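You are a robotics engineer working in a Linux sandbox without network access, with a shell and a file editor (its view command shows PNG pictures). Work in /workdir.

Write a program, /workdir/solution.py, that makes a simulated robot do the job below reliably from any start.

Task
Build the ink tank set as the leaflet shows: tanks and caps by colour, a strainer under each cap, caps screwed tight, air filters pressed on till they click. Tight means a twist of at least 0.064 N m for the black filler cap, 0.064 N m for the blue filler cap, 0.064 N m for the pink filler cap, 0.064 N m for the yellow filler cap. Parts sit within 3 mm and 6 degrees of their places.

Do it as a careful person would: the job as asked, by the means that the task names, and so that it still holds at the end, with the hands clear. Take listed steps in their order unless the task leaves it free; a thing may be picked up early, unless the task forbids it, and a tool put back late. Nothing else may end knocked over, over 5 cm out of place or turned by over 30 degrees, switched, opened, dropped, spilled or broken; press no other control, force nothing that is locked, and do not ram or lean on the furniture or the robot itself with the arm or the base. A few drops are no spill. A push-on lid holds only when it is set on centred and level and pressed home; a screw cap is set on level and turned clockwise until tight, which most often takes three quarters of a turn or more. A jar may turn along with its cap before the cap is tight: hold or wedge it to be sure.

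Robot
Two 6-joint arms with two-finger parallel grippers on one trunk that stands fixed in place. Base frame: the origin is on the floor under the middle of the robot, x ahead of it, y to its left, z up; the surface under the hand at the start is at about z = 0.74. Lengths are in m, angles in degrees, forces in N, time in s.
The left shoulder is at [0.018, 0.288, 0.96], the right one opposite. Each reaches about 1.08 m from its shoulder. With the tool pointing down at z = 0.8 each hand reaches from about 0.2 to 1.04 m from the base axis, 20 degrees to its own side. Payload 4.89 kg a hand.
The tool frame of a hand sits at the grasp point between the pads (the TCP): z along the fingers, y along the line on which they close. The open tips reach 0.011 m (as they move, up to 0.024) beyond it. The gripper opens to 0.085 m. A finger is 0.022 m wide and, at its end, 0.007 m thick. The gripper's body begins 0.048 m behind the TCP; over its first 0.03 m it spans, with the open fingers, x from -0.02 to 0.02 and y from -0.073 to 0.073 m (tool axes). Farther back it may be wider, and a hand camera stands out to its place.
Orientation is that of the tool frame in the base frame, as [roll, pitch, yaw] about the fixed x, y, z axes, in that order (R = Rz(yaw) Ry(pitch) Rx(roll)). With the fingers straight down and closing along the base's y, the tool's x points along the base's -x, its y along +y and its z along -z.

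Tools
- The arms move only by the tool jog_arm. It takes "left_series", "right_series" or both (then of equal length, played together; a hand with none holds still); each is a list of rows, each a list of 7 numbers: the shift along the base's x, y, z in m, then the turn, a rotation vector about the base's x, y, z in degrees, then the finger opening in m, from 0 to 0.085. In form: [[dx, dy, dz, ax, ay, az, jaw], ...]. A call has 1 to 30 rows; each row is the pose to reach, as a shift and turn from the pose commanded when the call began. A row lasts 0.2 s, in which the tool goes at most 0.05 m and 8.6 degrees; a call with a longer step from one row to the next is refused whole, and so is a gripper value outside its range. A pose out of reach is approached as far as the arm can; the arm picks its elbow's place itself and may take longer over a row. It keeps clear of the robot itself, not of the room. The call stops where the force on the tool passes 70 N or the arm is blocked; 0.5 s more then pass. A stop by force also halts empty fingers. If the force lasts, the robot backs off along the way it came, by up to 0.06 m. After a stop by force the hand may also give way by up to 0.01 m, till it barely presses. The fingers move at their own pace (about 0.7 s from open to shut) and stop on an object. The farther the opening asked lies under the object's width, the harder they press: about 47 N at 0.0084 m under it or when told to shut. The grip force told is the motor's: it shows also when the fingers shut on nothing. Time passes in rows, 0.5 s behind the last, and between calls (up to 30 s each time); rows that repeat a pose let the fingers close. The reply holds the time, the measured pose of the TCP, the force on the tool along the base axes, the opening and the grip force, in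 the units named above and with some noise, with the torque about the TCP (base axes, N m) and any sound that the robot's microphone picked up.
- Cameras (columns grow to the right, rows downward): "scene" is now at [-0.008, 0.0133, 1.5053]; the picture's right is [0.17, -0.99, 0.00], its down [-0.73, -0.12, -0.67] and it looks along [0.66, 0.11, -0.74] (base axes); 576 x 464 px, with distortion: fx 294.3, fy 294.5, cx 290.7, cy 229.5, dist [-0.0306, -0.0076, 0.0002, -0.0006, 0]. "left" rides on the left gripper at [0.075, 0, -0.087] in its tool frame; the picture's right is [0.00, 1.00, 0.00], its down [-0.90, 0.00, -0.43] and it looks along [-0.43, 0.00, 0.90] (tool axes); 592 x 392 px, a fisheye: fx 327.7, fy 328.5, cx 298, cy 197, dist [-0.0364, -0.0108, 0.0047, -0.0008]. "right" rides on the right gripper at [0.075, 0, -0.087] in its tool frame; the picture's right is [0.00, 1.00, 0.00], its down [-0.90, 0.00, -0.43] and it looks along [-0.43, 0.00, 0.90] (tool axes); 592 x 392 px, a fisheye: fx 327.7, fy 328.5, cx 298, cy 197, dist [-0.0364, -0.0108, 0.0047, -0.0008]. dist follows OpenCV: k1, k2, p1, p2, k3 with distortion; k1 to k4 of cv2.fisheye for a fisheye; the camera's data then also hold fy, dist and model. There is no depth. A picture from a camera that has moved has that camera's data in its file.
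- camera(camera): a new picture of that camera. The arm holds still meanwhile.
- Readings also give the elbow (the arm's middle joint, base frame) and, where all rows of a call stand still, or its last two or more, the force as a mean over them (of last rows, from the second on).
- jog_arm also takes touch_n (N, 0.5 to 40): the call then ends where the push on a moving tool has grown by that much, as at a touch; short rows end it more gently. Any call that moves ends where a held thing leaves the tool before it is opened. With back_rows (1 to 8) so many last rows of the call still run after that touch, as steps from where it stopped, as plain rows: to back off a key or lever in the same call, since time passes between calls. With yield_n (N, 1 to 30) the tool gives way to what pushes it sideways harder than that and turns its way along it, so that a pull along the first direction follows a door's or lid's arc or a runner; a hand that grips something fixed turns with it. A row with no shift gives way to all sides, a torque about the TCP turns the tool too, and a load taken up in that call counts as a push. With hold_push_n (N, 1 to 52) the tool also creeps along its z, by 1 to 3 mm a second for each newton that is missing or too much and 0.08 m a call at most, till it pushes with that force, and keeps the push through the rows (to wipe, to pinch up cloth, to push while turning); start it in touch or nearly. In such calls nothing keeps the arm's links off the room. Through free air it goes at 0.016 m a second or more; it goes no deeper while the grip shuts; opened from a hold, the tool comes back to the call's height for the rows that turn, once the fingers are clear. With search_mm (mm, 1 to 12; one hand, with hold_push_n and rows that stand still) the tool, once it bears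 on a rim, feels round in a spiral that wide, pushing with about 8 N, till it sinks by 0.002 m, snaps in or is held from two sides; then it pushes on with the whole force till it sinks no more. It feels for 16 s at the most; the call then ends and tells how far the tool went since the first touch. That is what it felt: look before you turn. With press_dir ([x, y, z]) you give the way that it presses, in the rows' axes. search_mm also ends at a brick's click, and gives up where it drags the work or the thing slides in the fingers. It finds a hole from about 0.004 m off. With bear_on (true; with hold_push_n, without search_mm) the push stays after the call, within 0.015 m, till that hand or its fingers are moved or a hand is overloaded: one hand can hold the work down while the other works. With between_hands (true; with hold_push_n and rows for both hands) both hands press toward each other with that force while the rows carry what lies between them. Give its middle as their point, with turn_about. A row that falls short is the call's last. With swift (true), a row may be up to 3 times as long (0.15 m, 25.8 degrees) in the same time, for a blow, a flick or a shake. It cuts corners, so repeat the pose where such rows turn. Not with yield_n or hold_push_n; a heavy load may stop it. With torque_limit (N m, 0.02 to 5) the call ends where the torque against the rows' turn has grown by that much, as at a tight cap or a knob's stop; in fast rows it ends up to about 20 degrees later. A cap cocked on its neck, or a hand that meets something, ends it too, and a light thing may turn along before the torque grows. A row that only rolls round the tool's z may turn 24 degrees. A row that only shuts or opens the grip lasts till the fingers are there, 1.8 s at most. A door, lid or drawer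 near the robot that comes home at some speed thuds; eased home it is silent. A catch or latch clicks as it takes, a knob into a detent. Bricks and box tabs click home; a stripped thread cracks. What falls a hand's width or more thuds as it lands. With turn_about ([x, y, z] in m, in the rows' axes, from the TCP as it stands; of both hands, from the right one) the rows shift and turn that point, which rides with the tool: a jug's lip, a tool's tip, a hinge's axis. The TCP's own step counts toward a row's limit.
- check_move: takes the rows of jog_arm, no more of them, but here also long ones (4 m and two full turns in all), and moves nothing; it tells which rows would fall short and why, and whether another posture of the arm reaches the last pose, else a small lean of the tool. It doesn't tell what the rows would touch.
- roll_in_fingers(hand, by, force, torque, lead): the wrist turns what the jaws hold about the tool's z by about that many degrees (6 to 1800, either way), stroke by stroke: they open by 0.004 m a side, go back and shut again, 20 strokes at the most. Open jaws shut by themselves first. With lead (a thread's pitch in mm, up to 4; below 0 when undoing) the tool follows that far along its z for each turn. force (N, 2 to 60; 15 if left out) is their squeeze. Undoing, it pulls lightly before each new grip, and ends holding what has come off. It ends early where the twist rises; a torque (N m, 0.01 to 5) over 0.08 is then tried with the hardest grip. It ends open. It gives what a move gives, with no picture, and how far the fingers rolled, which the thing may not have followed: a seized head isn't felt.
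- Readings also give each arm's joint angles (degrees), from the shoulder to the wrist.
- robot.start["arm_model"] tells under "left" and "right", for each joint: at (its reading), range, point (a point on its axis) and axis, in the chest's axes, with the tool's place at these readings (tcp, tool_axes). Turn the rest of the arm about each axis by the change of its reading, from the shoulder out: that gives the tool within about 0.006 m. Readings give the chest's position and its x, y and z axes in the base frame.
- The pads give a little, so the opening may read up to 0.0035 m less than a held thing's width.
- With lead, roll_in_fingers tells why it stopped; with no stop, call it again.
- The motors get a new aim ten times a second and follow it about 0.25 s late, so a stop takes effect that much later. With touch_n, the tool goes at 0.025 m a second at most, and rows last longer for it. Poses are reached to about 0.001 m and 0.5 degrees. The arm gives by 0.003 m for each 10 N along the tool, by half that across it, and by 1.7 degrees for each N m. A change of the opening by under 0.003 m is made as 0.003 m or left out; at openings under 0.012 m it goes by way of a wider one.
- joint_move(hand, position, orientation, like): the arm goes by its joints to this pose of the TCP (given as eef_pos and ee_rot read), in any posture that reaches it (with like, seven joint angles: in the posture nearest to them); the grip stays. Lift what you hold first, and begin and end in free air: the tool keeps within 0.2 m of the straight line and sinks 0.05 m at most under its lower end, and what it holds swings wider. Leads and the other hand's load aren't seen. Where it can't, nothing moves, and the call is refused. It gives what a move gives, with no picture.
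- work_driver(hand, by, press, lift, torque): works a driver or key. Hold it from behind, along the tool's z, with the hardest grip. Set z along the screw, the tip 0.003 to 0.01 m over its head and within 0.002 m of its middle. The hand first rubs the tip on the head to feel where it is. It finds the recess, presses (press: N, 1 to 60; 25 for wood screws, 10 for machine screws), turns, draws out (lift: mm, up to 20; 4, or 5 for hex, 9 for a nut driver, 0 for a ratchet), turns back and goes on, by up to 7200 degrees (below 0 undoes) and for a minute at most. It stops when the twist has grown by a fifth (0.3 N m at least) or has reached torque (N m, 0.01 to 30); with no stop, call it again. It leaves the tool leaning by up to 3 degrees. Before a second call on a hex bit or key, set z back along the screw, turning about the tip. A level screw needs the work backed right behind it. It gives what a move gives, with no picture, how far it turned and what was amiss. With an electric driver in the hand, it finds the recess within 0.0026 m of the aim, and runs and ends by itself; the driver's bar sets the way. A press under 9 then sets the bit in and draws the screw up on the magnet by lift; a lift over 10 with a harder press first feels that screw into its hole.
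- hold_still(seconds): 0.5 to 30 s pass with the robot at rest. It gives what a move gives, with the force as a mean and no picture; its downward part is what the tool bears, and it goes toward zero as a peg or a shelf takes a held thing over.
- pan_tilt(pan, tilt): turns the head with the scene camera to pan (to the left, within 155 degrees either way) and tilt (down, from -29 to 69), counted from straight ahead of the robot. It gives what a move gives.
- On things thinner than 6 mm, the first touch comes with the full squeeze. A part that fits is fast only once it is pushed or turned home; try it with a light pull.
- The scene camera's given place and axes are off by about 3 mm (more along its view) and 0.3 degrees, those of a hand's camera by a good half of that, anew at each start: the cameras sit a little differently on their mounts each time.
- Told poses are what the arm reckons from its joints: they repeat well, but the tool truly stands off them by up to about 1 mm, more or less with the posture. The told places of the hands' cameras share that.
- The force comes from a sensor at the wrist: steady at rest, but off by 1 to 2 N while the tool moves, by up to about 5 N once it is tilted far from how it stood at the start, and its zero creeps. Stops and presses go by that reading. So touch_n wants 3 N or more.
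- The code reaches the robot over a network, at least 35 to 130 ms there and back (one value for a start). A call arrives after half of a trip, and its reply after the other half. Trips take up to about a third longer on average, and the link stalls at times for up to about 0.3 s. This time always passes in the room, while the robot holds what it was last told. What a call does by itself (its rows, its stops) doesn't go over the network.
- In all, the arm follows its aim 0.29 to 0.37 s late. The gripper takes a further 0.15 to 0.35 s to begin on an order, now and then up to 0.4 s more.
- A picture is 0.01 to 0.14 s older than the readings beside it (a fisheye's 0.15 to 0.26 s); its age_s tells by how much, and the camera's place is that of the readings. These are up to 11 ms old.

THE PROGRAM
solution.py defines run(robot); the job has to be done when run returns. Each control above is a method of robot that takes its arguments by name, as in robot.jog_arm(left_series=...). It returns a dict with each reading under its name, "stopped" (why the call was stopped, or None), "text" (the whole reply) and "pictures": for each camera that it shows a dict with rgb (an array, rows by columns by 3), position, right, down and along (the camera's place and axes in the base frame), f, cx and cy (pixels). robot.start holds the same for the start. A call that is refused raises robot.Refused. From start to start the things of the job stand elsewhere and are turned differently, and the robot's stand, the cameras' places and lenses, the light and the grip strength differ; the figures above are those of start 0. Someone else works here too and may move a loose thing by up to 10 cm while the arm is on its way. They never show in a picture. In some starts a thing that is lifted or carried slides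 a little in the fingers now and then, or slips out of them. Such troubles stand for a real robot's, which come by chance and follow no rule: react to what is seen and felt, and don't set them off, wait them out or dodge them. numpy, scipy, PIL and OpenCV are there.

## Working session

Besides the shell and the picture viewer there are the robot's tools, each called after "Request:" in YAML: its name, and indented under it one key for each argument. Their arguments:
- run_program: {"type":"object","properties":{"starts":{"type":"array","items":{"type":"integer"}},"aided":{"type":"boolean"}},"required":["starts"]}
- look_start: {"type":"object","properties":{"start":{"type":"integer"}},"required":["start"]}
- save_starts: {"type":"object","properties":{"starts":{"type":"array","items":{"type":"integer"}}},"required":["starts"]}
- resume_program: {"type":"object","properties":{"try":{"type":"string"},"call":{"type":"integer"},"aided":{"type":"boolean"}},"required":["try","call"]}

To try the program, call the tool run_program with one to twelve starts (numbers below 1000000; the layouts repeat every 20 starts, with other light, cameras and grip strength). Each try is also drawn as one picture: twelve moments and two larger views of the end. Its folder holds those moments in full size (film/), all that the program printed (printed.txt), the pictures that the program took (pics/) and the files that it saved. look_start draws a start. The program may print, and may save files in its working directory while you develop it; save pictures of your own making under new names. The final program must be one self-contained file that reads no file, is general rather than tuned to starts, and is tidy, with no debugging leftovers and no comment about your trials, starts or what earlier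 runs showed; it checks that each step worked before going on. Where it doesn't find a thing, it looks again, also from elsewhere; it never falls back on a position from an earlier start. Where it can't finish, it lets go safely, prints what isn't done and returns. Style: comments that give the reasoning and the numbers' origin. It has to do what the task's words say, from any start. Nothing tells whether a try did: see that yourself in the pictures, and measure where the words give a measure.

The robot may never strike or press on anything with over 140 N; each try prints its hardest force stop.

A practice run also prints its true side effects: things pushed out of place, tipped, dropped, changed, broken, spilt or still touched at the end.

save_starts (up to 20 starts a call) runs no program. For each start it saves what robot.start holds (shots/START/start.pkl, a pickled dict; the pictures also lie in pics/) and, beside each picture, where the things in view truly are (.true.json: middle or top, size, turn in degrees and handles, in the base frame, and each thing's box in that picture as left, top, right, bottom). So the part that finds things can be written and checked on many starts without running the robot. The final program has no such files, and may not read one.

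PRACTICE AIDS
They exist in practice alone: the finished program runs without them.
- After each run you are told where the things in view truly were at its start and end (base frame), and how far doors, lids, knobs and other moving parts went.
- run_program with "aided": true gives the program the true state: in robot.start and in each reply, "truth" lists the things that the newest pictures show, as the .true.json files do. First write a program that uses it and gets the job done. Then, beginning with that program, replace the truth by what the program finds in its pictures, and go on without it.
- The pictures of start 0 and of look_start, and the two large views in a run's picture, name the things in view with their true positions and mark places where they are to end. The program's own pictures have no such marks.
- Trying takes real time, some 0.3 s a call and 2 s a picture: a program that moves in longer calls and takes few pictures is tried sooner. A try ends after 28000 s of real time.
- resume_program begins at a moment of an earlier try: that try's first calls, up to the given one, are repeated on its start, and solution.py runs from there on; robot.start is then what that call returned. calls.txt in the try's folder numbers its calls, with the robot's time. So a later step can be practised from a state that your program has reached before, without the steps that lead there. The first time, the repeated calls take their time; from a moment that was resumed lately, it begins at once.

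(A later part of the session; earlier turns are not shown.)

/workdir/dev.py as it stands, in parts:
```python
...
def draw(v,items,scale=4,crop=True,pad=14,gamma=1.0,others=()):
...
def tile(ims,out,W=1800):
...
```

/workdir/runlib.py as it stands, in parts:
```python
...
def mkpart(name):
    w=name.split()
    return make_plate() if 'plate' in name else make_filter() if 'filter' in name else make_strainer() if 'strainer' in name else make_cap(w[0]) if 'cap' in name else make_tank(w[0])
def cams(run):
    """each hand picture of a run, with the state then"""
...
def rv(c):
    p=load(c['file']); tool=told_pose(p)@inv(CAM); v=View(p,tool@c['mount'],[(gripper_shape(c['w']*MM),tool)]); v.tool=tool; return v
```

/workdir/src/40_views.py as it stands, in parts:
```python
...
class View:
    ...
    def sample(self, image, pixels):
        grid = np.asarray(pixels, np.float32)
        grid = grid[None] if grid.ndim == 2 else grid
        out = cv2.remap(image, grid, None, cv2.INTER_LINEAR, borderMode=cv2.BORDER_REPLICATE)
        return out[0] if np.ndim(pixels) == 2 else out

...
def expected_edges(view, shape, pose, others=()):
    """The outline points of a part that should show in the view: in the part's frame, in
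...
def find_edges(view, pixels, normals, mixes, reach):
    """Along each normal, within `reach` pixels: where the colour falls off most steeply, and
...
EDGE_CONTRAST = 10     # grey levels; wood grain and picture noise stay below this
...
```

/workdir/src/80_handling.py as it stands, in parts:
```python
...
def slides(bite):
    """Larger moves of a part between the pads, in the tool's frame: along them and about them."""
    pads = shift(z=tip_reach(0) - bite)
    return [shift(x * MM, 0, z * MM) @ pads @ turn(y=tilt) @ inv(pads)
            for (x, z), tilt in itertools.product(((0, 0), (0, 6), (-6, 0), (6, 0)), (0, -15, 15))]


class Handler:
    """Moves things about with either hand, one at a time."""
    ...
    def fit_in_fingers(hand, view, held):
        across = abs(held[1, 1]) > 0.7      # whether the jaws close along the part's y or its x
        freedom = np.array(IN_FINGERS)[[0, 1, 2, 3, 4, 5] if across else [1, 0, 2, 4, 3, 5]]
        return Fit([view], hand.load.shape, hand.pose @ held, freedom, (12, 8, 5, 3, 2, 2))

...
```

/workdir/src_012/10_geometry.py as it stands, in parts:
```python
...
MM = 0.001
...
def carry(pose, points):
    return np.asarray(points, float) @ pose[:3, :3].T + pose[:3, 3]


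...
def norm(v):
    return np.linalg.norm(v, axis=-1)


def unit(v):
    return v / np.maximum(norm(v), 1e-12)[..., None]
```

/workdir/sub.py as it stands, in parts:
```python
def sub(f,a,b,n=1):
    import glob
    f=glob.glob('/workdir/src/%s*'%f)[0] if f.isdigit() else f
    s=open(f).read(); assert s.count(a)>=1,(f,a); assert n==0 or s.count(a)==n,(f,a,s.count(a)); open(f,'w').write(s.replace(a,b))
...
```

```bash
cd /workdir && cat src/90_job.py; cat trace.py; cat summ.py; cat runlib.py; cat dev.py; cat sub.py; cat mk.sh
```

```text
# ---------------------------------------------------------------- the job

TRIES = 8           # for each part
THREAD = 3 * MM     # a cap sinks by this much a turn, and runs down in two turns
SNUG = 0.09         # N m: the 0.064 asked for, and more than the sensor's noise on top
TIGHT = 0.14        # N m: the twist aimed at; the pads slip on a cap at about 0.24


def pecks():
    """Offsets on a triangular grid of unit step, the nearest first."""
    grid = [np.array([i + j / 2, j * np.sqrt(3) / 2]) for i in range(-3, 4) for j in range(-3, 4)]
    return sorted((p for p in grid if norm(p) < 2.1), key=lambda p: round(norm(p), 3))


class Job(Handler):
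    """Builds the set in the leaflet's order."""

    def steps(self):
        """For each step: the parts that would do, and the bay (None for the plate)."""
        bench = self.bench
        yield from (([tank], bay) for bay, tank in enumerate(bench.tanks))
        yield [bench.plate], None
        yield from ((bench.strainers, bay) for bay in range(4))
        yield from (([cap], bay) for bay, cap in enumerate(bench.caps))
        yield from ((bench.filters, bay) for bay in range(4))

    def build(self):
        steps = list(self.steps())
        try:
            self.persist(self.survey)
            while steps:
                self.install(*steps[0])
                steps.pop(0)
        except Setback as setback:
            print("Stopped:", setback)
            for parts, bay in steps:
                print("Not done:", parts[0].name, "" if bay is None else f"in the {INKS[bay]} bay")
        self.withdraw()

    def persist(self, action):
        """Repeat an action until it works, freeing the hands after each setback."""
        for attempt in range(TRIES):
            try:
                if attempt:
                    self.free_hands()
                return action()
            except (Setback, self.robot.Refused) as setback:
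                reason = str(setback)
                print("Again, since", reason)
        raise Setback(reason)

    def free_hands(self):
        """Set down what is still held and rise. What has slipped out has to be found anew."""
        for hand in self.hands:
            part = hand.load
            if part and hand.grips_something:
                self.set_down(hand)
            elif part or aloft(hand, hand.aim)[2, 3] > hand.aim[2, 3] + 2 * MM:
                self.let_go(hand)
                if part:
                    self.bench.put(part, None)
                self.rise(hand)

    def withdraw(self):
        try:
            self.persist(self.free_hands)
        except Setback as setback:
            print("Not done: letting go, since", setback)
        for hand in self.hands:
            hand.move(*route(self.bench, hand, hand.home))

    def install(self, parts, bay):
        """Fit one of the parts. What a try has achieved is kept for the next."""
        before = self.bench.fitted()

        def attempt():
            if self.bench.holder.pose is None:
                self.find(self.bench.holder)
            x = 0 if bay is None else BAYS[bay]
            seat = shift(x * MM, *np.array(parts[0].way.seat) * MM)
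            hand = self.hand_for(seat)
            if not hand.calibrated:
                self.calibrate(hand)
            part = next((p for p in parts if p.seat is not None and p not in before), None)
            if part is None:
                part = self.fetch(hand, [p for p in parts if p.seat is None], seat)
                self.insert(hand, part, seat, bay)
            else:
                self.inspect(hand, part)
            if part.kind in ("plate", "cap", "filter"):
                {"plate": self.press_plate, "cap": self.screw, "filter": self.click}[part.kind](hand, part)
            self.inspect(hand, part)

        self.persist(attempt)

    def hand_for(self, seat):
        spot = carry(self.bench.holder.pose, seat[:3, 3])
        for hand in self.hands:
            if hand.stretch(tool_at([*spot[:2], CLEAR + 0.02])) < 0 and spot[1] * hand.side > -0.25:
                return hand
        raise Setback("the holder is out of reach")

    def fetch(self, hand, parts, seat):
        """Take whichever of the parts is easiest, from straight above and across its y."""
        bench = self.bench
        for _ in range(4):
            known = [part for part in parts if part.pose is not None]
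            known.sort(key=lambda part: norm(part.trace - hand.base))
            if not known:
                self.find(parts[0])
                continue
            for part in known:
                grips = [grip for grip in grips_on(part, hand, [0]) if part.upright
                         and (part.is_round or abs(grip.tool[1, 1]) > 0.9 and room_for(
                             bench, hand, raised(bench.holder.pose @ seat @ grip.tool, 0.02),
                             grip.width, part, bench.holder, *bench.fitted()) > ROOM)]
                for grip in ranked_grips(bench, part, grips)[:1]:
                    self.pick(part, grip)
                    return part
            self.relocate(known[0])
        raise Setback(f"the {parts[0].name} can't be brought into reach")

    def along_row(self, hand, point):
        """The tool pose at a point of the holder's frame with the jaws closing along the row,
        if possible with the camera at the front, away from the leaflet."""
        tools = [self.bench.holder.pose @ tool_at(point, yaw) for yaw in (90, -90)]
        return max(tools, key=lambda tool: (abs(hand.roll(tool)) < 120) - abs(hand.roll(tool)) / 1e3)

    def view_set(self, hand, tool_of, aside):
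        """Look at the set from beside `tool_of()`, and follow it if it has been moved."""
        holder = self.bench.holder
        for _ in range(3):
            self.travel(hand, aloft(hand, tool_of() @ shift(*np.array(aside) * MM)))
            view = self.look(hand)
            try:
                self.sight(holder, view)
                return view
            except Setback:
                if holder.pose is None:
                    self.find(holder)
        raise Setback("the holder can't be made out")

    def insert(self, hand, part, seat, bay):
        """Lower the held part into its place. If it lands on the rim it is lifted and tried a
        little to the side: sliding it would drag the tank, which is loose in its bay."""
        bench, way = self.bench, part.way
        spin = np.eye(4)
        if part.is_round:
            spin = turn(z=tool_yaw(self.along_row(hand, seat[:3, 3])) - yaw_of(bench.holder.pose))

        def goal():
            return raised(bench.holder.pose @ seat @ spin, way.rest * MM) @ inv(hand.held)

        view = self.view_set(hand, goal, way.aside)
        if part.is_round:
            tank = bench.tanks[bay]
            fit = Fit([view], socket(part, tank), tank.pose, (2, 2, 0.01, 0, 0, 0), (5, 3, 2, 2),
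                      bench.others(tank, *bench.strainers))
            if fit.score > 0.5 and fit.count > 8:
                seat = shift(*fit.step[:2] * MM) @ seat
        if tool_lean(goal()) > 8:
            raise Setback(f"the {part.name} has turned in the fingers")
        self.travel(hand, raised(goal(), (way.entry + 4) * MM))
        for offset in pecks():
            target = shift(*offset * way.play * MM) @ goal()
            if offset.any():
                start = raised(target, (way.entry + 3) * MM)
                hand.go(at_height(hand.aim, start[2, 3]), start, pace=0.01, rest=1)
            hand.move(raised(target, -5 * MM), pace=0.0012, touch_n=4)
            if not hand.grips_something:
                raise Setback(f"the {part.name} slipped out of the fingers")
            if hand.pose[2, 3] < target[2, 3] + 2.8 * MM:
                break
        else:
            raise Setback(f"the {part.name} doesn't go in")
        if part.is_round:
            seat = shift(*carry(inv(bench.holder.pose) @ hand.pose, hand.held[:3, 3])[:2], seat[2, 3])
        part.seat = seat
        hand.sounds.clear()
        self.let_go(hand)
        bench.put(bench.holder, bench.holder.pose)
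        if part.kind != "cap":
            self.rise(hand)

    def inspect(self, hand, part):
        """See that the part is in its place; if not, it has to be found and fitted anew."""
        bench = self.bench
        view = self.view_set(hand, lambda: self.along_row(hand, part.seat[:3, 3]), (-20, 0))
        shape = part.shape[:1] if part.kind == "strainer" else part.shape
        fit = Fit([view], shape, part.pose, (2, 2, 2, 1, 1, 0 if part.is_round else 1),
                  others=bench.others(part))
        if fit.score < 0.4 or norm(fit.step[:3]) > 4 + part.way.rest:
            part.seat = None
            bench.put(part, None)
            raise Setback(f"the {part.name} isn't seen in its place")

    def feel(self, hand, point, pushes=()):
        """Touch a point of the holder's frame with the shut finger tips, and push with each force
        until something snaps. Returns how much too high it is."""
        tool = raised(self.along_row(hand, point), tip_reach(0))
        hand.jaw = 0.0
        self.travel(hand, raised(tool, 10 * MM))
        if not hand.move(raised(tool, -4 * MM), pace=0.0012, touch_n=4):
            raise Setback("there was nothing to touch")
        for push in pushes:
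            if not any("snap" in sound for sound in hand.sounds):
                hand.follow([hand.aim] * 5, hold_push_n=push)
        height = hand.pose[2, 3] - tool[2, 3]
        self.rise(hand)
        return height

    def press_plate(self, hand, plate):
        """The plate may hang on a neck: a light push between the outer necks drops it home."""
        for x in (-52, 52):
            if self.feel(hand, np.array([x, 4, PLATE_TOP]) * MM, [12]) > 2.5 * MM:
                raise Setback("the cover plate doesn't go down")

    def click(self, hand, part):
        """Push the filter on, no harder than it takes; such fits need up to 45 N."""
        top = part.seat[:3, 3] + UP * FILTER_TOP * MM
        self.feel(hand, top, (18, 28, 38, 50))
        if not any("snap" in sound for sound in hand.sounds):
            raise Setback("the air filter didn't click")

    def screw(self, hand, cap):
        """Turn the cap clockwise, stroke by stroke, until it is tight; briskly only while it is
        known to be far from down."""
        way, width = cap.way, cap.way.widths[0] * MM
        axis = carry(self.bench.holder.pose, cap.seat[:3, 3])
        axis[2] += THREAD + (way.grip - way.bite) * MM + tip_reach(width)
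        just_set_on = norm(hand.aim[:3, 3] - axis) < 10 * MM
        hand.jaw = open_for(width)
        if not just_set_on:
            self.travel(hand, tool_at(axis, hand.heading(tool_at(axis))))
        for count in range(7):
            hand.spin(hand.roll(hand.aim) - 158)
            hand.go(tool_at(axis, tool_yaw(hand.aim)))
            zero = hand.twist
            hand.set_jaw(width - way.squeeze * MM)
            if not hand.grips_something:
                raise Setback(f"the fingers didn't close on the {cap.name}")
            tight = self.stroke(hand, zero, 18 if just_set_on and count < 2 else 9.5)
            self.let_go(hand)
            if tight:
                break
        self.rise(hand)
        if not tight:
            raise Setback(f"the {cap.name} doesn't get tight")
        if self.feel(hand, cap.seat[:3, 3] + UP * CAP_TOP * MM) > 2 * MM:
            raise Setback(f"the {cap.name} is stiff but not down")

    @staticmethod
    def stroke(hand, zero, step):
        """Turn as far as the wrist goes. The push keeps the cap in its thread and gives the holder
        the friction on the table not to turn along. Where the twist rises, go on in small steps
        and measure it at rest. Returns whether the cap is tight."""
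        while hand.roll(hand.aim) > -110:
            stopped = hand.spin(hand.roll(hand.aim) + 115, step, hold_push_n=8, torque_limit=0.08)
            if stopped or hand.twist - zero > 0.05:
                twists = []
                while len(twists) < 10 and hand.roll(hand.aim) > -162 and hand.twist - zero < TIGHT:
                    hand.spin(4, hold_push_n=12)
                    twists.append(hand.twist - zero)
                if hand.twist - zero > TIGHT or np.mean(twists[-3:] or [0]) > SNUG:
                    return True
        return False


def run(robot):
    Job(robot).build()


# ======================= development tracing (not part of the final program)
import sys as _sys, time as _time, traceback as _tb
np.set_printoptions(precision=2,suppress=True,linewidth=200)
def P3(p): return 'None' if p is None else '(%.1f %.1f %.1f) y%.1f l%.1f'%(*(p[:3,3]*1000),yaw_of(p),lean_of(p))
def T3(p): return '(%.1f %.1f %.1f) y%.1f l%.1f'%(*(p[:3,3]*1000),tool_yaw(p),tool_lean(p))
def H3(p): return '(%.1f %.1f %.1f) %s'%(*(p[:3,3]*1000),turn_between(DOWN,p).round(1))
def _who(skip=2):
    f=_sys._getframe(skip); n=[]
    while f and len(n)<3:
        c=f.f_code.co_name
        if c not in('follow','move','go','_call','_fit','_look','w','<lambda>','<listcomp>','attempt','persist','install','build','run','<module>'): n.append(c)
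        if c=='run': break
        f=f.f_back
    return '<'.join(n)
_N=[0]; _T0=_time.time(); _c0=Hand.call
def _call(self,tool,**a):
    r=_c0(self,tool,**a); _N[0]+=1
    opt={k:v for k,v in a.items() if not k.endswith('series')}
    extra=[l[:28] if 'as much as was asked' in l else l[:150] for l in r['text'].split('\n') if not l.startswith(('left_','right_','chest','head','clock','left joints','right joints','truth')) and l.strip()]
    if tool=='camera': print('  #%d %s cam %s r%.0f'%(_N[0],self.name[0],_who(),_time.time()-_T0))
    else: print('  #%d r%.0f t%.0f %s %s n%d %s -> %s F%s Tz%.3f w%.1f/%.1f g%.0f %s'%(_N[0],_time.time()-_T0,r['clock'],self.name[0],_who(),len(a.get(self.name+'_series',[])),opt or '',T3(self.pose),self.force,self.reading('ft_torque')[2],self.reading('gripper_width')*1000,self.jaw*1000,self.reading('grasp_force'),extra or ''))
    return r
Hand.call=_call
_f0=Fit.__init__
def _fit(self,*a,**k):
    _f0(self,*a,**k); w=_who()
    if not w.startswith('search'): print('    fit',w,'%.2f/%d'%(self.score,self.count),self.step,P3(self.pose))
Fit.__init__=_fit
def _wrap(cls,name,after=None):
    f=getattr(cls,name)
    def w(self,*a,**k):
        print('>>',name,[getattr(x,'name',None) or (x[0].name if isinstance(x,list) and hasattr(x[0],'name') else x if isinstance(x,int) else '') for x in a],'cpu %.0f'%_time.process_time())
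        r=f(self,*a,**k)
        if after: after(self,r,*a,**k)
        return r
    setattr(cls,name,w)
def _loc(self,r,views,fallen=False,only=None):
    for p in ([only] if only else self.parts): print('    at',p.name,P3(p.pose))
_wrap(Bench,'locate',_loc)
_wrap(Handler,'calibrate',lambda s,r,h:print('    mount',np.round(h.mount[:3].ravel(),5).tolist()))
_wrap(Handler,'pick',lambda s,r,p,g:print('    held',H3(g.hand.held),'ref',H3(s.reference)))
_l0=Handler.look
def _look(self,hand):
    b=hand.held; v=_l0(self,hand)
    if hand.load and hand.held is not b: print('    SLIDE',hand.load.name,H3(b),'->',H3(hand.held))
    return v
Handler.look=_look
_wrap(Job,'feel',lambda s,r,*a:print('    height %.1f'%(r*1000)))
for _n in('survey','find','set_down','relocate'): _wrap(Handler,_n)
for _n in('install','insert','inspect','screw','free_hands'): _wrap(Job,_n)
_r0=run
def run(robot):
    t0=_time.time()
    try: _r0(robot)
    finally: print('END real %.0f cpu %.0f calls %d'%(_time.time()-t0,_time.process_time(),_N[0]))
import sys,re
for run in sys.argv[1:]:
    L=open(run+'/printed.txt').read().split('\n'); out=[]; cur=None
    print('==',run,L[-2] if len(L)>1 else '')
    t=0
    for i,l in enumerate(L):
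        m=re.search(r' t(\d+) ',l)
        if m and l.startswith('  #'): t=int(m[1])
        if l.startswith('>> install'):
            cur=dict(name=re.sub(r"[\[\]',]|cpu \d+","",l[11:]).strip(),t=t,pecks=0,ev=[],line=i+1); out.append(cur)
        if cur is None:
            if l.startswith(('Again','Stopped','Traceback')) or l.endswith(' None'): print('   ',l)
            continue
        if re.search(r" [lr] insert n\d+ \{'touch_n': 4",l): cur['pecks']+=1
        if l.startswith(('Again','Stopped','Trace')): cur['ev'].append('L%d %s'%(i+1,l.replace('Again, since ','!')))
        if 'SLIDE' in l: cur['ev'].append('L%d SLIDE%s'%(i+1,l.split('->')[1]))
        if l.startswith(('>> find','>> relocate','>> survey')): cur['ev'].append('L%d %s'%(i+1,l.split()[1]))
        m=re.search(r"heard: ([^']*)",l)
        if m and m[1]!='snap': cur['ev'].append('L%d heard %s'%(i+1,m[1]))
    s=''
    for c in out:
        if c['ev'] : 
            ev=c['ev'] if len(c['ev'])<12 else c['ev'][:8]+['...%d more'%(len(c['ev'])-10)]+c['ev'][-2:]
            s+='\n  %s t%d p%d: %s\n'%(c['name'],c['t'],c['pecks'],'; '.join(ev))
        else: s+=' %s:%d'%(c['name'].split()[-2][:3] if c['name'][-1].isdigit() else 'pla',c['pecks'])
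    print(s.replace('\n\n','\n'))
from dev import *
import re
def num(s): return [float(x) for x in re.findall(r'-?\d+\.?\d*(?:e-?\d+)?',s)]
def H4(s):
    v=num(s); p=turn(*v[3:6])@DOWN; p[:3,3]=np.array(v[:3])*MM; return p
def mkpart(name):
    w=name.split()
    return make_plate() if 'plate' in name else make_filter() if 'filter' in name else make_strainer() if 'strainer' in name else make_cap(w[0]) if 'cap' in name else make_tank(w[0])
def cams(run):
    """each hand picture of a run, with the state then"""
    L=open(f'{run}/printed.txt').read().split('\n'); files=[f for f in sorted(glob.glob(f'{run}/pics/*.png'),key=lambda f:int(f.split('/')[-1].split('_')[0])) if not f.split('/')[-1].startswith('000') and 'scene' not in f]
    out=[]; part=None; w=85; mounts={}; ref=held=None; h='l'
    for i,l in enumerate(L):
        m=re.match(r">> (pick|insert|inspect) \[(.*)\]",l)
        if m: part=[x for x in re.findall(r"'([^']*)'",m[2]) if x and x not in('left','right')][0]
        m=re.search(r' w([\d.]+)/',l)
        if m: w=float(m[1])
        if l.startswith('    mount'): M=np.eye(4); M[:3]=np.reshape(num(l),(3,4)); mounts[h]=M
        if l.startswith('    held'): held,ref=[H4(x) for x in l.split('ref')]
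        if ' cam ' in l:
            fits=[]; j=i+1; h=l.split()[1]
            while j<len(L) and L[j].startswith(('    fit','    SLIDE')): fits.append(L[j]); j+=1
            out.append(dict(n=int(l.split()[0][1:]),hand=h,who=l.split()[3],file=files[len(out)],fits=fits,part=part,w=w,line=i+1,mount=mounts.get(h,CAM),ref=ref,held=held,loaded=any('fit_in_fingers' in f for f in fits)))
    for a,b in zip(out,out[1:]):
        if a['loaded'] and 'pick' in a['who']: a['ref'],a['held']=b['ref'],b['held']
    return out
def rv(c):
    p=load(c['file']); tool=told_pose(p)@inv(CAM); v=View(p,tool@c['mount'],[(gripper_shape(c['w']*MM),tool)]); v.tool=tool; return v
import glob, json, numpy as np, cv2
for f in sorted(glob.glob('/workdir/src/*.py')): exec(compile(open(f).read(),f,'exec'))
from lib import load
CAM=np.eye(4); _a=np.radians(25.46); CAM[:3,:3]=np.array([[0,1,0],[-np.cos(_a),0,-np.sin(_a)],[-np.sin(_a),0,np.cos(_a)]]).T; CAM[:3,3]=[0.075,0,-0.087]
def lv(png,mount=None,opening=0.085):
    p=load(png); v=View(p,told_pose(p) if mount is None else told_pose(p)@mount); v.told=told_pose(p)
    if v.fisheye: v.tool=v.told@inv(CAM); v.cover=[(gripper_shape(opening),v.tool)]
    return v
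def draw(v,items,scale=4,crop=True,pad=14,gamma=1.0,others=()):
    im=cv2.resize((255*(np.clip(v.rgb,0,255)[:,:,::-1]/255)**gamma).astype(np.uint8),None,fx=scale,fy=scale,interpolation=cv2.INTER_CUBIC); A=[]
    for shape,pose in items:
        P,px,n,mix=expected_edges(v,shape,pose,others); o,s=find_edges(v,px,n,mix,2); A.append(px)
        for p,oo,ss in zip(px,o,s):
            cv2.circle(im,tuple(int(round(c)) for c in (p+0.5)*scale-0.5),1,(0,255,0) if abs(oo)<1 and ss>EDGE_CONTRAST else (0,0,255),-1)
    if crop and len(np.concatenate(A)):
        A=np.concatenate(A); lo=np.maximum((A.min(0)-pad)*scale,0).astype(int); hi=((A.max(0)+pad)*scale).astype(int)
        im=im[lo[1]:hi[1],lo[0]:hi[0]]
    return im
def tile(ims,out,W=1800):
    rows=[];cur=[];w=0
    for i in ims:
        if w+i.shape[1]>W and cur: rows.append(cur);cur=[];w=0
        cur.append(i[:,:W]);w+=i.shape[1]
    rows.append(cur); H=[max(i.shape[0] for i in r) for r in rows]
    M=np.zeros((sum(H),max(sum(i.shape[1] for i in r) for r in rows),3),np.uint8);y=0
    for r,h in zip(rows,H):
        x=0
        for i in r: M[y:y+i.shape[0],x:x+i.shape[1]]=i;x+=i.shape[1]
        y+=h
    cv2.imwrite(out,M)
def P3(p): return '(%.1f %.1f %.1f) yaw %.2f lean %.2f'%(*(p[:3,3]*1000),yaw_of(p),lean_of(p))
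np.set_printoptions(precision=2,suppress=True,linewidth=160)
def plane(v,pose,w,h,res=0.2,st=10):
    """picture of the plane z=0 of pose, x in w, y in h (mm)"""
    xs=np.arange(w[0],w[1],res); ys=np.arange(h[1],h[0],-res)
    P=carry(pose,np.stack(np.broadcast_arrays(xs[None,:],ys[:,None],0.0),-1)*MM)
    im=cv2.remap(v.rgb,v.pixels(P).astype(np.float32),None,cv2.INTER_CUBIC).clip(0,255).astype(np.uint8)[:,:,::-1].copy()
    for x in np.arange(np.ceil(w[0]/st)*st,w[1],st):
        for y in np.arange(np.ceil(h[0]/st)*st,h[1],st):
            cv2.circle(im,(int((x-w[0])/res),int((h[1]-y)/res)),1,(0,0,255) if x and y else(0,255,0),-1)
    return im
def sub(f,a,b,n=1):
    import glob
    f=glob.glob('/workdir/src/%s*'%f)[0] if f.isdigit() else f
    s=open(f).read(); assert s.count(a)>=1,(f,a); assert n==0 or s.count(a)==n,(f,a,s.count(a)); open(f,'w').write(s.replace(a,b))
def block(f,start,end,new):
    import glob
    f=glob.glob('/workdir/src/%s*'%f)[0] if f.isdigit() else f
    s=open(f).read(); a=s.index(start); b=s.index(end,a+1) if end else len(s); open(f,'w').write(s[:a]+new+s[b:])
#!/bin/sh
cd /workdir && cat src/*.py trace.py > solution.py && python3 -m pyflakes solution.py 2>/dev/null; python3 -c "import ast;ast.parse(open('/workdir/solution.py').read())" && wc -l solution.py
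```

```bash
cd /workdir && python3 summ.py runs/014_* | cut -c1-900; ls runs; ls; cat lib.py
```

```text
== runs/014_start30 END real 936 cpu 185 calls 459
        at black tank None

  black tank 0 t24 p1: L58 find; L59 survey
 tan:1 tan:1 tan:1 pla:1 str:1
  strainer 1 t368 p0: L289 !the strainer isn't where it was; L293 relocate; L294 !no hand can get at the strainer; L296 relocate; L297 !no hand can get at the strainer; L299 relocate; L321 relocate; L343 relocate; ...21 more; L747 !the strainer can't be brought into reach; L748 Stopped: the strainer can't be brought into reach

== runs/014_start31 END real 1650 cpu 74 calls 670
 tan:1
  blue tank 1 t101 p20: L138 !the blue tank doesn't go in; L144 SLIDE (0.4 0.5 73.4) [-0.   0.1  0. ]
  pink tank 2 t262 p1: L189 !the pink tank slipped out of the fingers; L193 find; L211 heard thud; L212 !the pink tank slipped out of the fingers; L216 find; L221 relocate; L243 relocate; L265 relocate; ...4 more; L330 find; L335 relocate
 tan:1 pla:1 str:1 str:1 str:1
  strainer 3 t706 p1: L544 relocate
 cap:1 cap:1 cap:1 cap:1
  air filter 0 t1115 p1: L863 !the left hand didn't get there: out of reach
 fil:2
  air filter 2 t1212 p1: L951 SLIDE (-4.4 0.7 31.1) [ -0.1 -10.8  -0. ]; L954 !the air filter has turned in the fingers; L960 SLIDE (-1.2 0.6 31.5) [-0.1 -0.9 -0. ]
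 fil:1
== runs/014_start32 END real 1214 cpu 68 calls 487
 tan:1 tan:1
  pink tank 2 t134 p1: L138 SLIDE (0.0 -0.1 73.0) [-0.   0.6  0.3]
 tan:1
  cover plate t204 p1: L195 SLIDE (0.9 0.0 20.2) [  -3.5    0.1 -179.8]
 str:1 str:1
  strainer 2 t315 p1: L280 relocate
  strainer 3 t386 p1: L345 relocate
 cap:1 cap:1 cap:1 cap:1 fil:1 fil:2 fil:1 fil:1
== runs/014_start33 END real 1651 cpu 73 calls 679
 tan:2 tan:1 tan:3 tan:2
  cover plate t221 p1: L191 SLIDE (-0.2 0.5 21.3) [  1.   -0.3 179.8]
 str:1 str:1 str:1
  strainer 3 t366 p1: L305 relocate
 cap:1 cap:1 cap:1 cap:1 fil:1 fil:1
  air filter 2 t834 p57: L688 SLIDE (-4.5 0.5 33.0) [ 0.3 -8.7 -0. ]; L691 !the air filter has turned in the fingers; L697 SLIDE (-0.9 0.4 32.1) [ 0.3 -1.3 -0. ]; L731 SLIDE (-3.6 0.6 33.5) [-0.1 -5.3 -0. ]; L773 !the air filter doesn't go in; L779 SLIDE (-1.0 0.6 32.8) [-0.1  0.1  0. ]; L813 SLIDE (-3.9 0.6 33.0) [-0.1 -7.2 -0. ]; L855 !the air filter doesn't go in; ...15 more; L1110 Stopped: the air filter has turned in the fingers; L1118 SLIDE (-0.7 0.6 31.6) [ 0.1 -0.5  0.1]

002_start0
003_start0
004_start0
005_start0
006_start0
007_start0
008_start0
009_start0
010_start20
010_start21
010_start22
010_start23
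010_start24
010_start25
010_start26
010_start27
010_start28
010_start29
011_start0
012_start0
013_start0
013_start1
014_start30
014_start31
014_start32
014_start33
colstat.py
dev.py
exp1.py
exp2.py
exp3.py
exp4.py
exp5.py
exp6.py
exp7.py
exphead.py
fitdims.py
lib.py
mk.sh
mont.py
mv.py
pics
runlib.py
runs
shots
solution.py
src
src_012
start0
sub.py
summ.py
t_cal.py
t_dims.py
t_dims2.py
t_hand.py
t_leaf.py
t_loc.py
t_search.py
trace.py
v
import numpy as np, cv2, json, pickle
from scipy.spatial.transform import Rotation as Rot
def load(png):
    p=json.load(open(png.replace('.png','.json')))
    p={k:(np.array(v) if isinstance(v,list) else v) for k,v in p.items()}
    p['rgb']=cv2.imread(png)[:,:,::-1].copy()
    return p
def project(p,P):
    P=np.asarray(P,float); d=P-p['position']
    x,y,z=d@p['right'],d@p['down'],d@p['along']; k=p['dist']
    if p['model']=='fisheye':
        r=np.hypot(x,y); t=np.arctan2(r,z); t2=t*t
        s=t*(1+t2*(k[0]+t2*(k[1]+t2*(k[2]+t2*k[3]))))/np.maximum(r,1e-9)
        u,v=x*s,y*s
    else:
        a,b=x/z,y/z; r2=a*a+b*b; s=1+r2*(k[0]+r2*(k[1]+r2*k[4]))
        u=a*s+2*k[2]*a*b+k[3]*(r2+2*a*a); v=b*s+k[2]*(r2+2*b*b)+2*k[3]*a*b
    return np.stack([p['cx']+p['f']*u,p['cy']+p['fy']*v],-1)
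def rays(p,uv):
    uv=np.asarray(uv,float); K=np.array([[p['f'],0,p['cx']],[0,p['fy'],p['cy']],[0,0,1]])
    q=uv.reshape(-1,1,2)
    if p['model']=='fisheye': n=cv2.fisheye.undistortPoints(q,K,np.array(p['dist'],float))
    else: n=cv2.undistortPoints(q,K,np.array(p['dist'],float))
    n=n.reshape(uv.shape)
    d=n[...,:1]*p['right']+n[...,1:]*p['down']+p['along']
    return d/np.linalg.norm(d,axis=-1,keepdims=True)
def onplane(p,uv,z):
    d=rays(p,uv); return p['position']+d*((z-p['position'][2])/d[...,2:])
def ortho(p,c,z,half,res,yaw=0):
    n=int(round(2*half/res)); g=(np.arange(n)-(n-1)/2)*res
    a=np.radians(yaw); ex=np.array([np.cos(a),np.sin(a),0]); ey=np.array([-np.sin(a),np.cos(a),0])
    P=np.array([c[0],c[1],z])+g[None,:,None]*ex-g[:,None,None]*ey
    uv=project(p,P).astype(np.float32)
    return cv2.remap(p['rgb'],uv[...,0],uv[...,1],cv2.INTER_CUBIC)
def grid(im,half,res,st=0.01):
    im=im[:,:,::-1].copy(); n=im.shape[0]
    for k in np.arange(-int(half/st),int(half/st)+1):
        x=int(round(n/2+k*st/res))
        for j in np.arange(-int(half/st),int(half/st)+1):
            cv2.circle(im,(x,int(round(n/2+j*st/res))),1,(0,0,255) if (k and j) else (0,255,0),-1)
    return im
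```

View /workdir/start0/pics/000_scene.png

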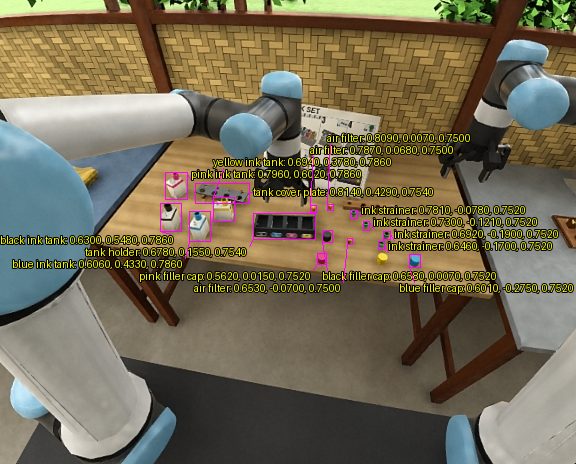

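```bash
cd /workdir && export OMP_NUM_THREADS=1 OPENBLAS_NUM_THREADS=1 && cat > t_slide.py <<'E'
from runlib import *
ims=[]
for run in ['runs/014_start33','runs/014_start31']:
    C=[c for c in cams(run) if c['loaded']]
    for c in C:
        if 'filter' in c['part'] and (run.endswith('33') and 660<c['line']<740 or run.endswith('31') and 930<c['line']<965) or ('plate' in c['part']) or ('blue tank' in c['part'] and run.endswith('31')):
            v=rv(c); p=mkpart(c['part'])
            im=draw(v,[(p.shape,v.tool@c['ref'])],scale=3 if 'filter' in c['part'] else 1.5,pad=25) if False else draw(v,[(p.shape,v.tool@c['ref'])],scale=4 if 'filter' in c['part'] else 1,pad=25)
            cv2.putText(im,'%s L%d'%(run[-2:],c['line']),(2,12),0,0.45,(255,255,0),1); ims.append(im)
tile(ims,'v/a.png',1700)
E
python3 t_slide.py
```

```text
(no output)
```

View /workdir/v/a.png

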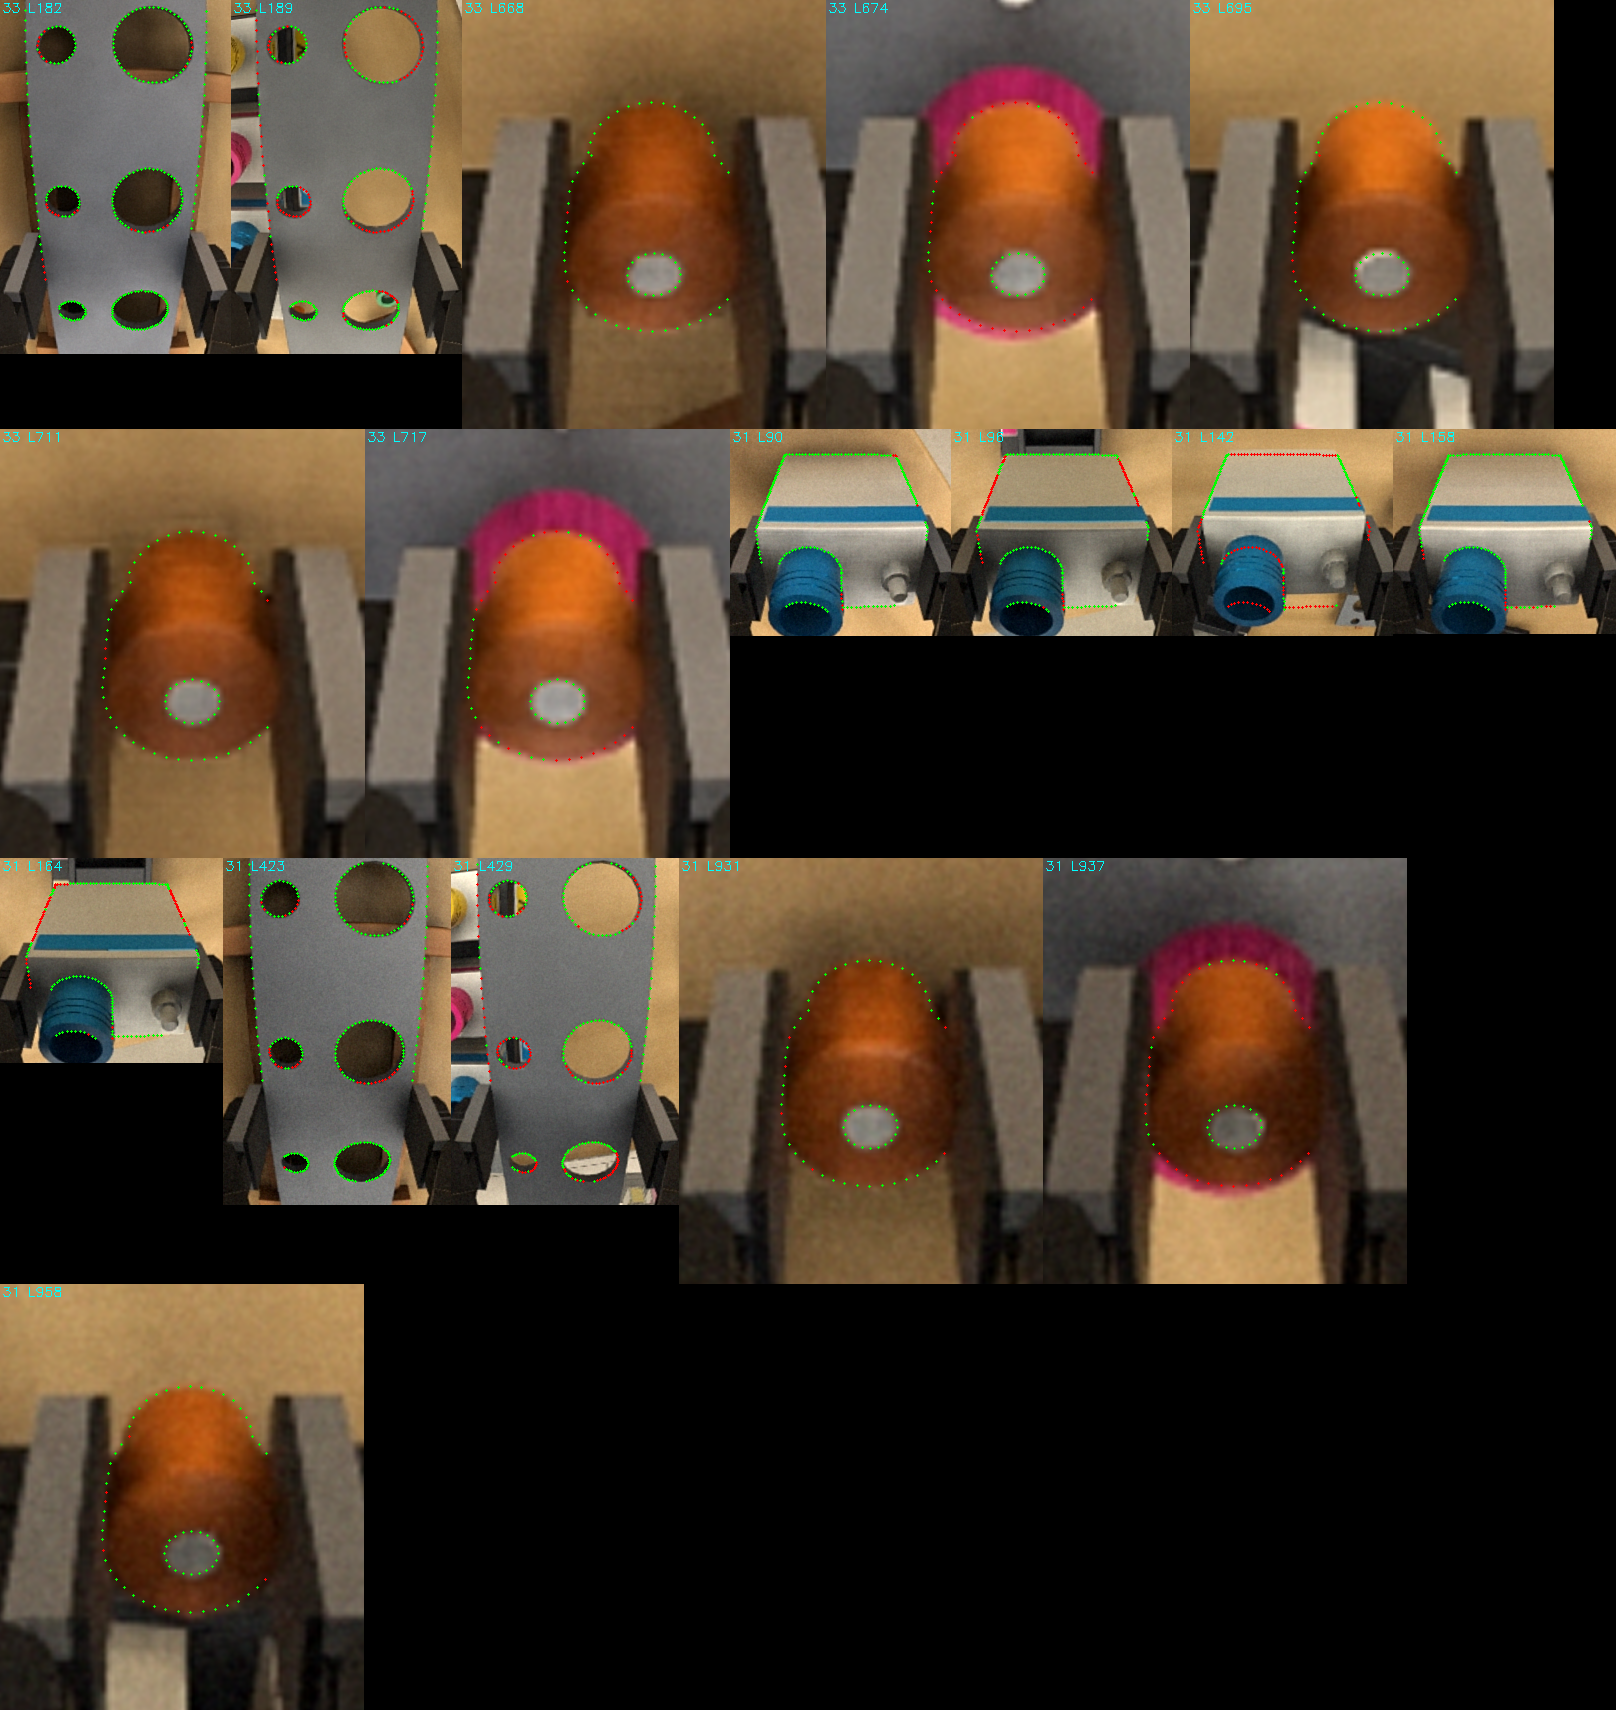

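```bash
cd /workdir && export OMP_NUM_THREADS=1 OPENBLAS_NUM_THREADS=1 && python3 - <<'E'
from sub import sub, block
sub('40','''class Fit:
''','''def edge_share(view, shape, pose):
    """The share of a part's outline that lies on an edge in the picture, whatever its colours."""
    _, pixels, normals, _ = expected_edges(view, shape, pose)
    if not len(pixels):
        return 0.0
    inner, outer = (view.sample(view.rgb, pixels + side * normals) for side in (-1.5, 1.5))
    offsets, strength = find_edges(view, pixels, normals, unit(inner - outer), 2)
    return np.mean((strength > EDGE_CONTRAST) & (np.abs(offsets) < 1))


class Fit:
''')
E
cat > t_slide.py <<'E'
from runlib import *
import sys,types
for run in sys.argv[1:]:
    C=[c for c in cams(run) if c['loaded'] and 'pick' not in c['who']]
    out=[]
    ref=None
    for c in C:
        v=rv(c); p=mkpart(c['part']); h=types.SimpleNamespace(load=p,pose=v.tool)
        ref=c['ref']
        s0=edge_share(v,p.shape,v.tool@ref)
        fits=[Handler.fit_in_fingers(h,v,s@ref) for s in slides(p.way.bite*MM)]
        sh=[edge_share(v,p.shape,f.pose) for f in fits]
        k=int(np.argmax(sh)); f=fits[k]
        px=lambda q:v.pixels(carry(q,p.corners))
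        d=[np.median(norm(px(f.pose)-px(v.tool@ref))) for f in fits]
        out.append('%s L%d %.2f|%.2f d%.1f|%.2f d%.1f'%(c['part'][:8],c['line'],s0,sh[0],d[0],sh[k],d[k]))
    print(run); print('\n'.join('   '.join('%-42s'%x for x in out[i:i+3]) for i in range(0,len(out),3)))
E
python3 t_slide.py runs/014_start33 runs/014_start31 runs/014_start32
```

```text
runs/014_start33
black ta L68 0.92|0.94 d0.3|0.95 d0.3        blue tan L98 0.95|0.96 d0.1|0.96 d0.2        pink tan L126 0.96|0.97 d0.2|0.97 d0.2    
yellow t L158 0.97|0.97 d0.4|0.97 d0.4       cover pl L189 0.83|0.61 d5.3|0.71 d0.9       strainer L232 0.95|0.96 d0.2|0.97 d0.4    
strainer L261 0.94|0.95 d0.3|0.96 d0.5       strainer L290 0.96|0.97 d0.1|0.97 d0.3       strainer L323 0.93|0.92 d0.6|0.95 d0.5    
strainer L345 0.95|0.95 d0.2|0.96 d0.4       black ca L374 1.00|1.00 d0.1|1.00 d0.1       blue cap L430 0.92|0.92 d0.1|0.95 d2.6    
pink cap L487 0.88|0.86 d0.6|0.95 d3.4       yellow c L545 0.94|0.96 d0.2|0.96 d0.6       air filt L602 0.90|0.91 d0.4|0.93 d0.3    
air filt L638 0.96|0.99 d0.6|1.00 d0.7       air filt L674 0.87|0.45 d6.2|0.62 d14.8      air filt L695 0.96|0.97 d0.3|0.97 d0.3    
air filt L717 0.88|0.42 d5.0|0.91 d0.6       air filt L777 0.97|0.97 d0.2|0.99 d0.5       air filt L799 0.88|0.37 d3.3|0.63 d3.4    
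air filt L859 1.00|1.00 d0.2|1.00 d0.2       air filt L881 0.90|0.55 d6.8|0.67 d3.0       air filt L941 0.94|0.99 d0.2|0.99 d0.2    
air filt L963 0.84|0.49 d5.6|0.63 d5.8       air filt L984 0.97|0.99 d0.1|0.99 d0.1       air filt L1006 0.85|0.52 d5.9|0.62 d4.2   
air filt L1027 0.94|0.94 d0.1|0.97 d0.4      air filt L1049 0.93|0.57 d5.8|0.82 d0.5      air filt L1070 0.97|0.96 d0.3|0.97 d0.4   
air filt L1092 0.91|0.43 d2.0|0.58 d7.4      air filt L1116 0.91|0.94 d0.1|0.96 d0.2   
runs/014_start31
black ta L68 0.93|0.92 d0.2|0.93 d0.2        blue tan L96 0.89|0.84 d0.4|0.87 d0.4        blue tan L142 0.48|0.96 d12.4|0.96 d12.4  
blue tan L164 0.87|0.80 d0.4|0.83 d0.5       pink tan L236 0.96|0.95 d0.9|0.95 d0.9       pink tan L258 0.88|0.95 d0.7|0.95 d0.7    
pink tan L280 0.92|0.96 d0.9|0.96 d0.9       pink tan L304 0.91|0.95 d0.3|0.95 d0.3       pink tan L351 0.58|0.83 d1.1|0.83 d1.1    
pink tan L373 0.96|0.95 d0.2|0.96 d0.3       yellow t L401 0.94|0.96 d0.3|0.96 d0.3       cover pl L429 0.81|0.74 d0.5|0.75 d0.5    
strainer L471 0.87|0.83 d0.2|0.87 d0.3       strainer L500 0.85|0.89 d0.3|0.89 d0.3       strainer L529 0.86|0.87 d0.3|0.88 d0.3    
strainer L560 0.27|0.81 d1.6|0.83 d1.7       strainer L582 0.84|0.88 d0.2|0.91 d0.4       black ca L611 1.00|1.00 d0.2|1.00 d0.2    
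blue cap L670 0.96|0.93 d0.6|0.95 d2.2       pink cap L729 0.98|0.94 d0.6|0.96 d1.1       yellow c L786 0.96|0.98 d0.4|0.98 d3.0    
air filt L846 0.85|0.82 d0.4|0.87 d0.5       air filt L898 0.99|0.99 d0.4|0.99 d0.4       air filt L937 0.85|0.59 d5.8|0.72 d4.1    
air filt L958 0.93|0.96 d0.4|0.99 d0.4       air filt L980 0.90|0.56 d5.4|0.93 d0.4       air filt L1029 0.97|0.96 d0.3|0.97 d0.5   
runs/014_start32
black ta L68 0.86|0.46 d7.6|0.86 d0.1        blue tan L108 0.93|0.94 d0.1|0.94 d0.1       pink tan L136 0.50|0.95 d11.9|0.96 d11.9  
yellow t L165 0.91|0.94 d0.3|0.94 d0.3       cover pl L193 0.86|0.56 d4.9|0.79 d0.7       strainer L236 0.88|0.84 d0.3|0.90 d0.2    
strainer L265 0.85|0.85 d0.3|0.90 d0.4       strainer L296 0.31|0.40 d2.2|0.42 d3.0       strainer L330 0.85|0.83 d0.4|0.86 d0.2    
strainer L361 0.30|0.65 d3.8|0.80 d3.9       strainer L395 0.86|0.86 d0.4|0.89 d0.4       black ca L424 0.95|0.95 d0.3|0.95 d0.8    
blue cap L482 0.96|0.96 d0.2|0.96 d0.2       pink cap L539 0.93|0.94 d0.4|0.96 d2.3       yellow c L598 0.84|0.88 d0.4|0.88 d0.4    
air filt L655 1.00|1.00 d0.3|1.00 d0.3       air filt L692 0.97|0.97 d0.3|0.98 d0.5       air filt L731 0.59|1.00 d0.9|1.00 d0.9    
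air filt L768 1.00|1.00 d0.5|1.00 d0.5    
```

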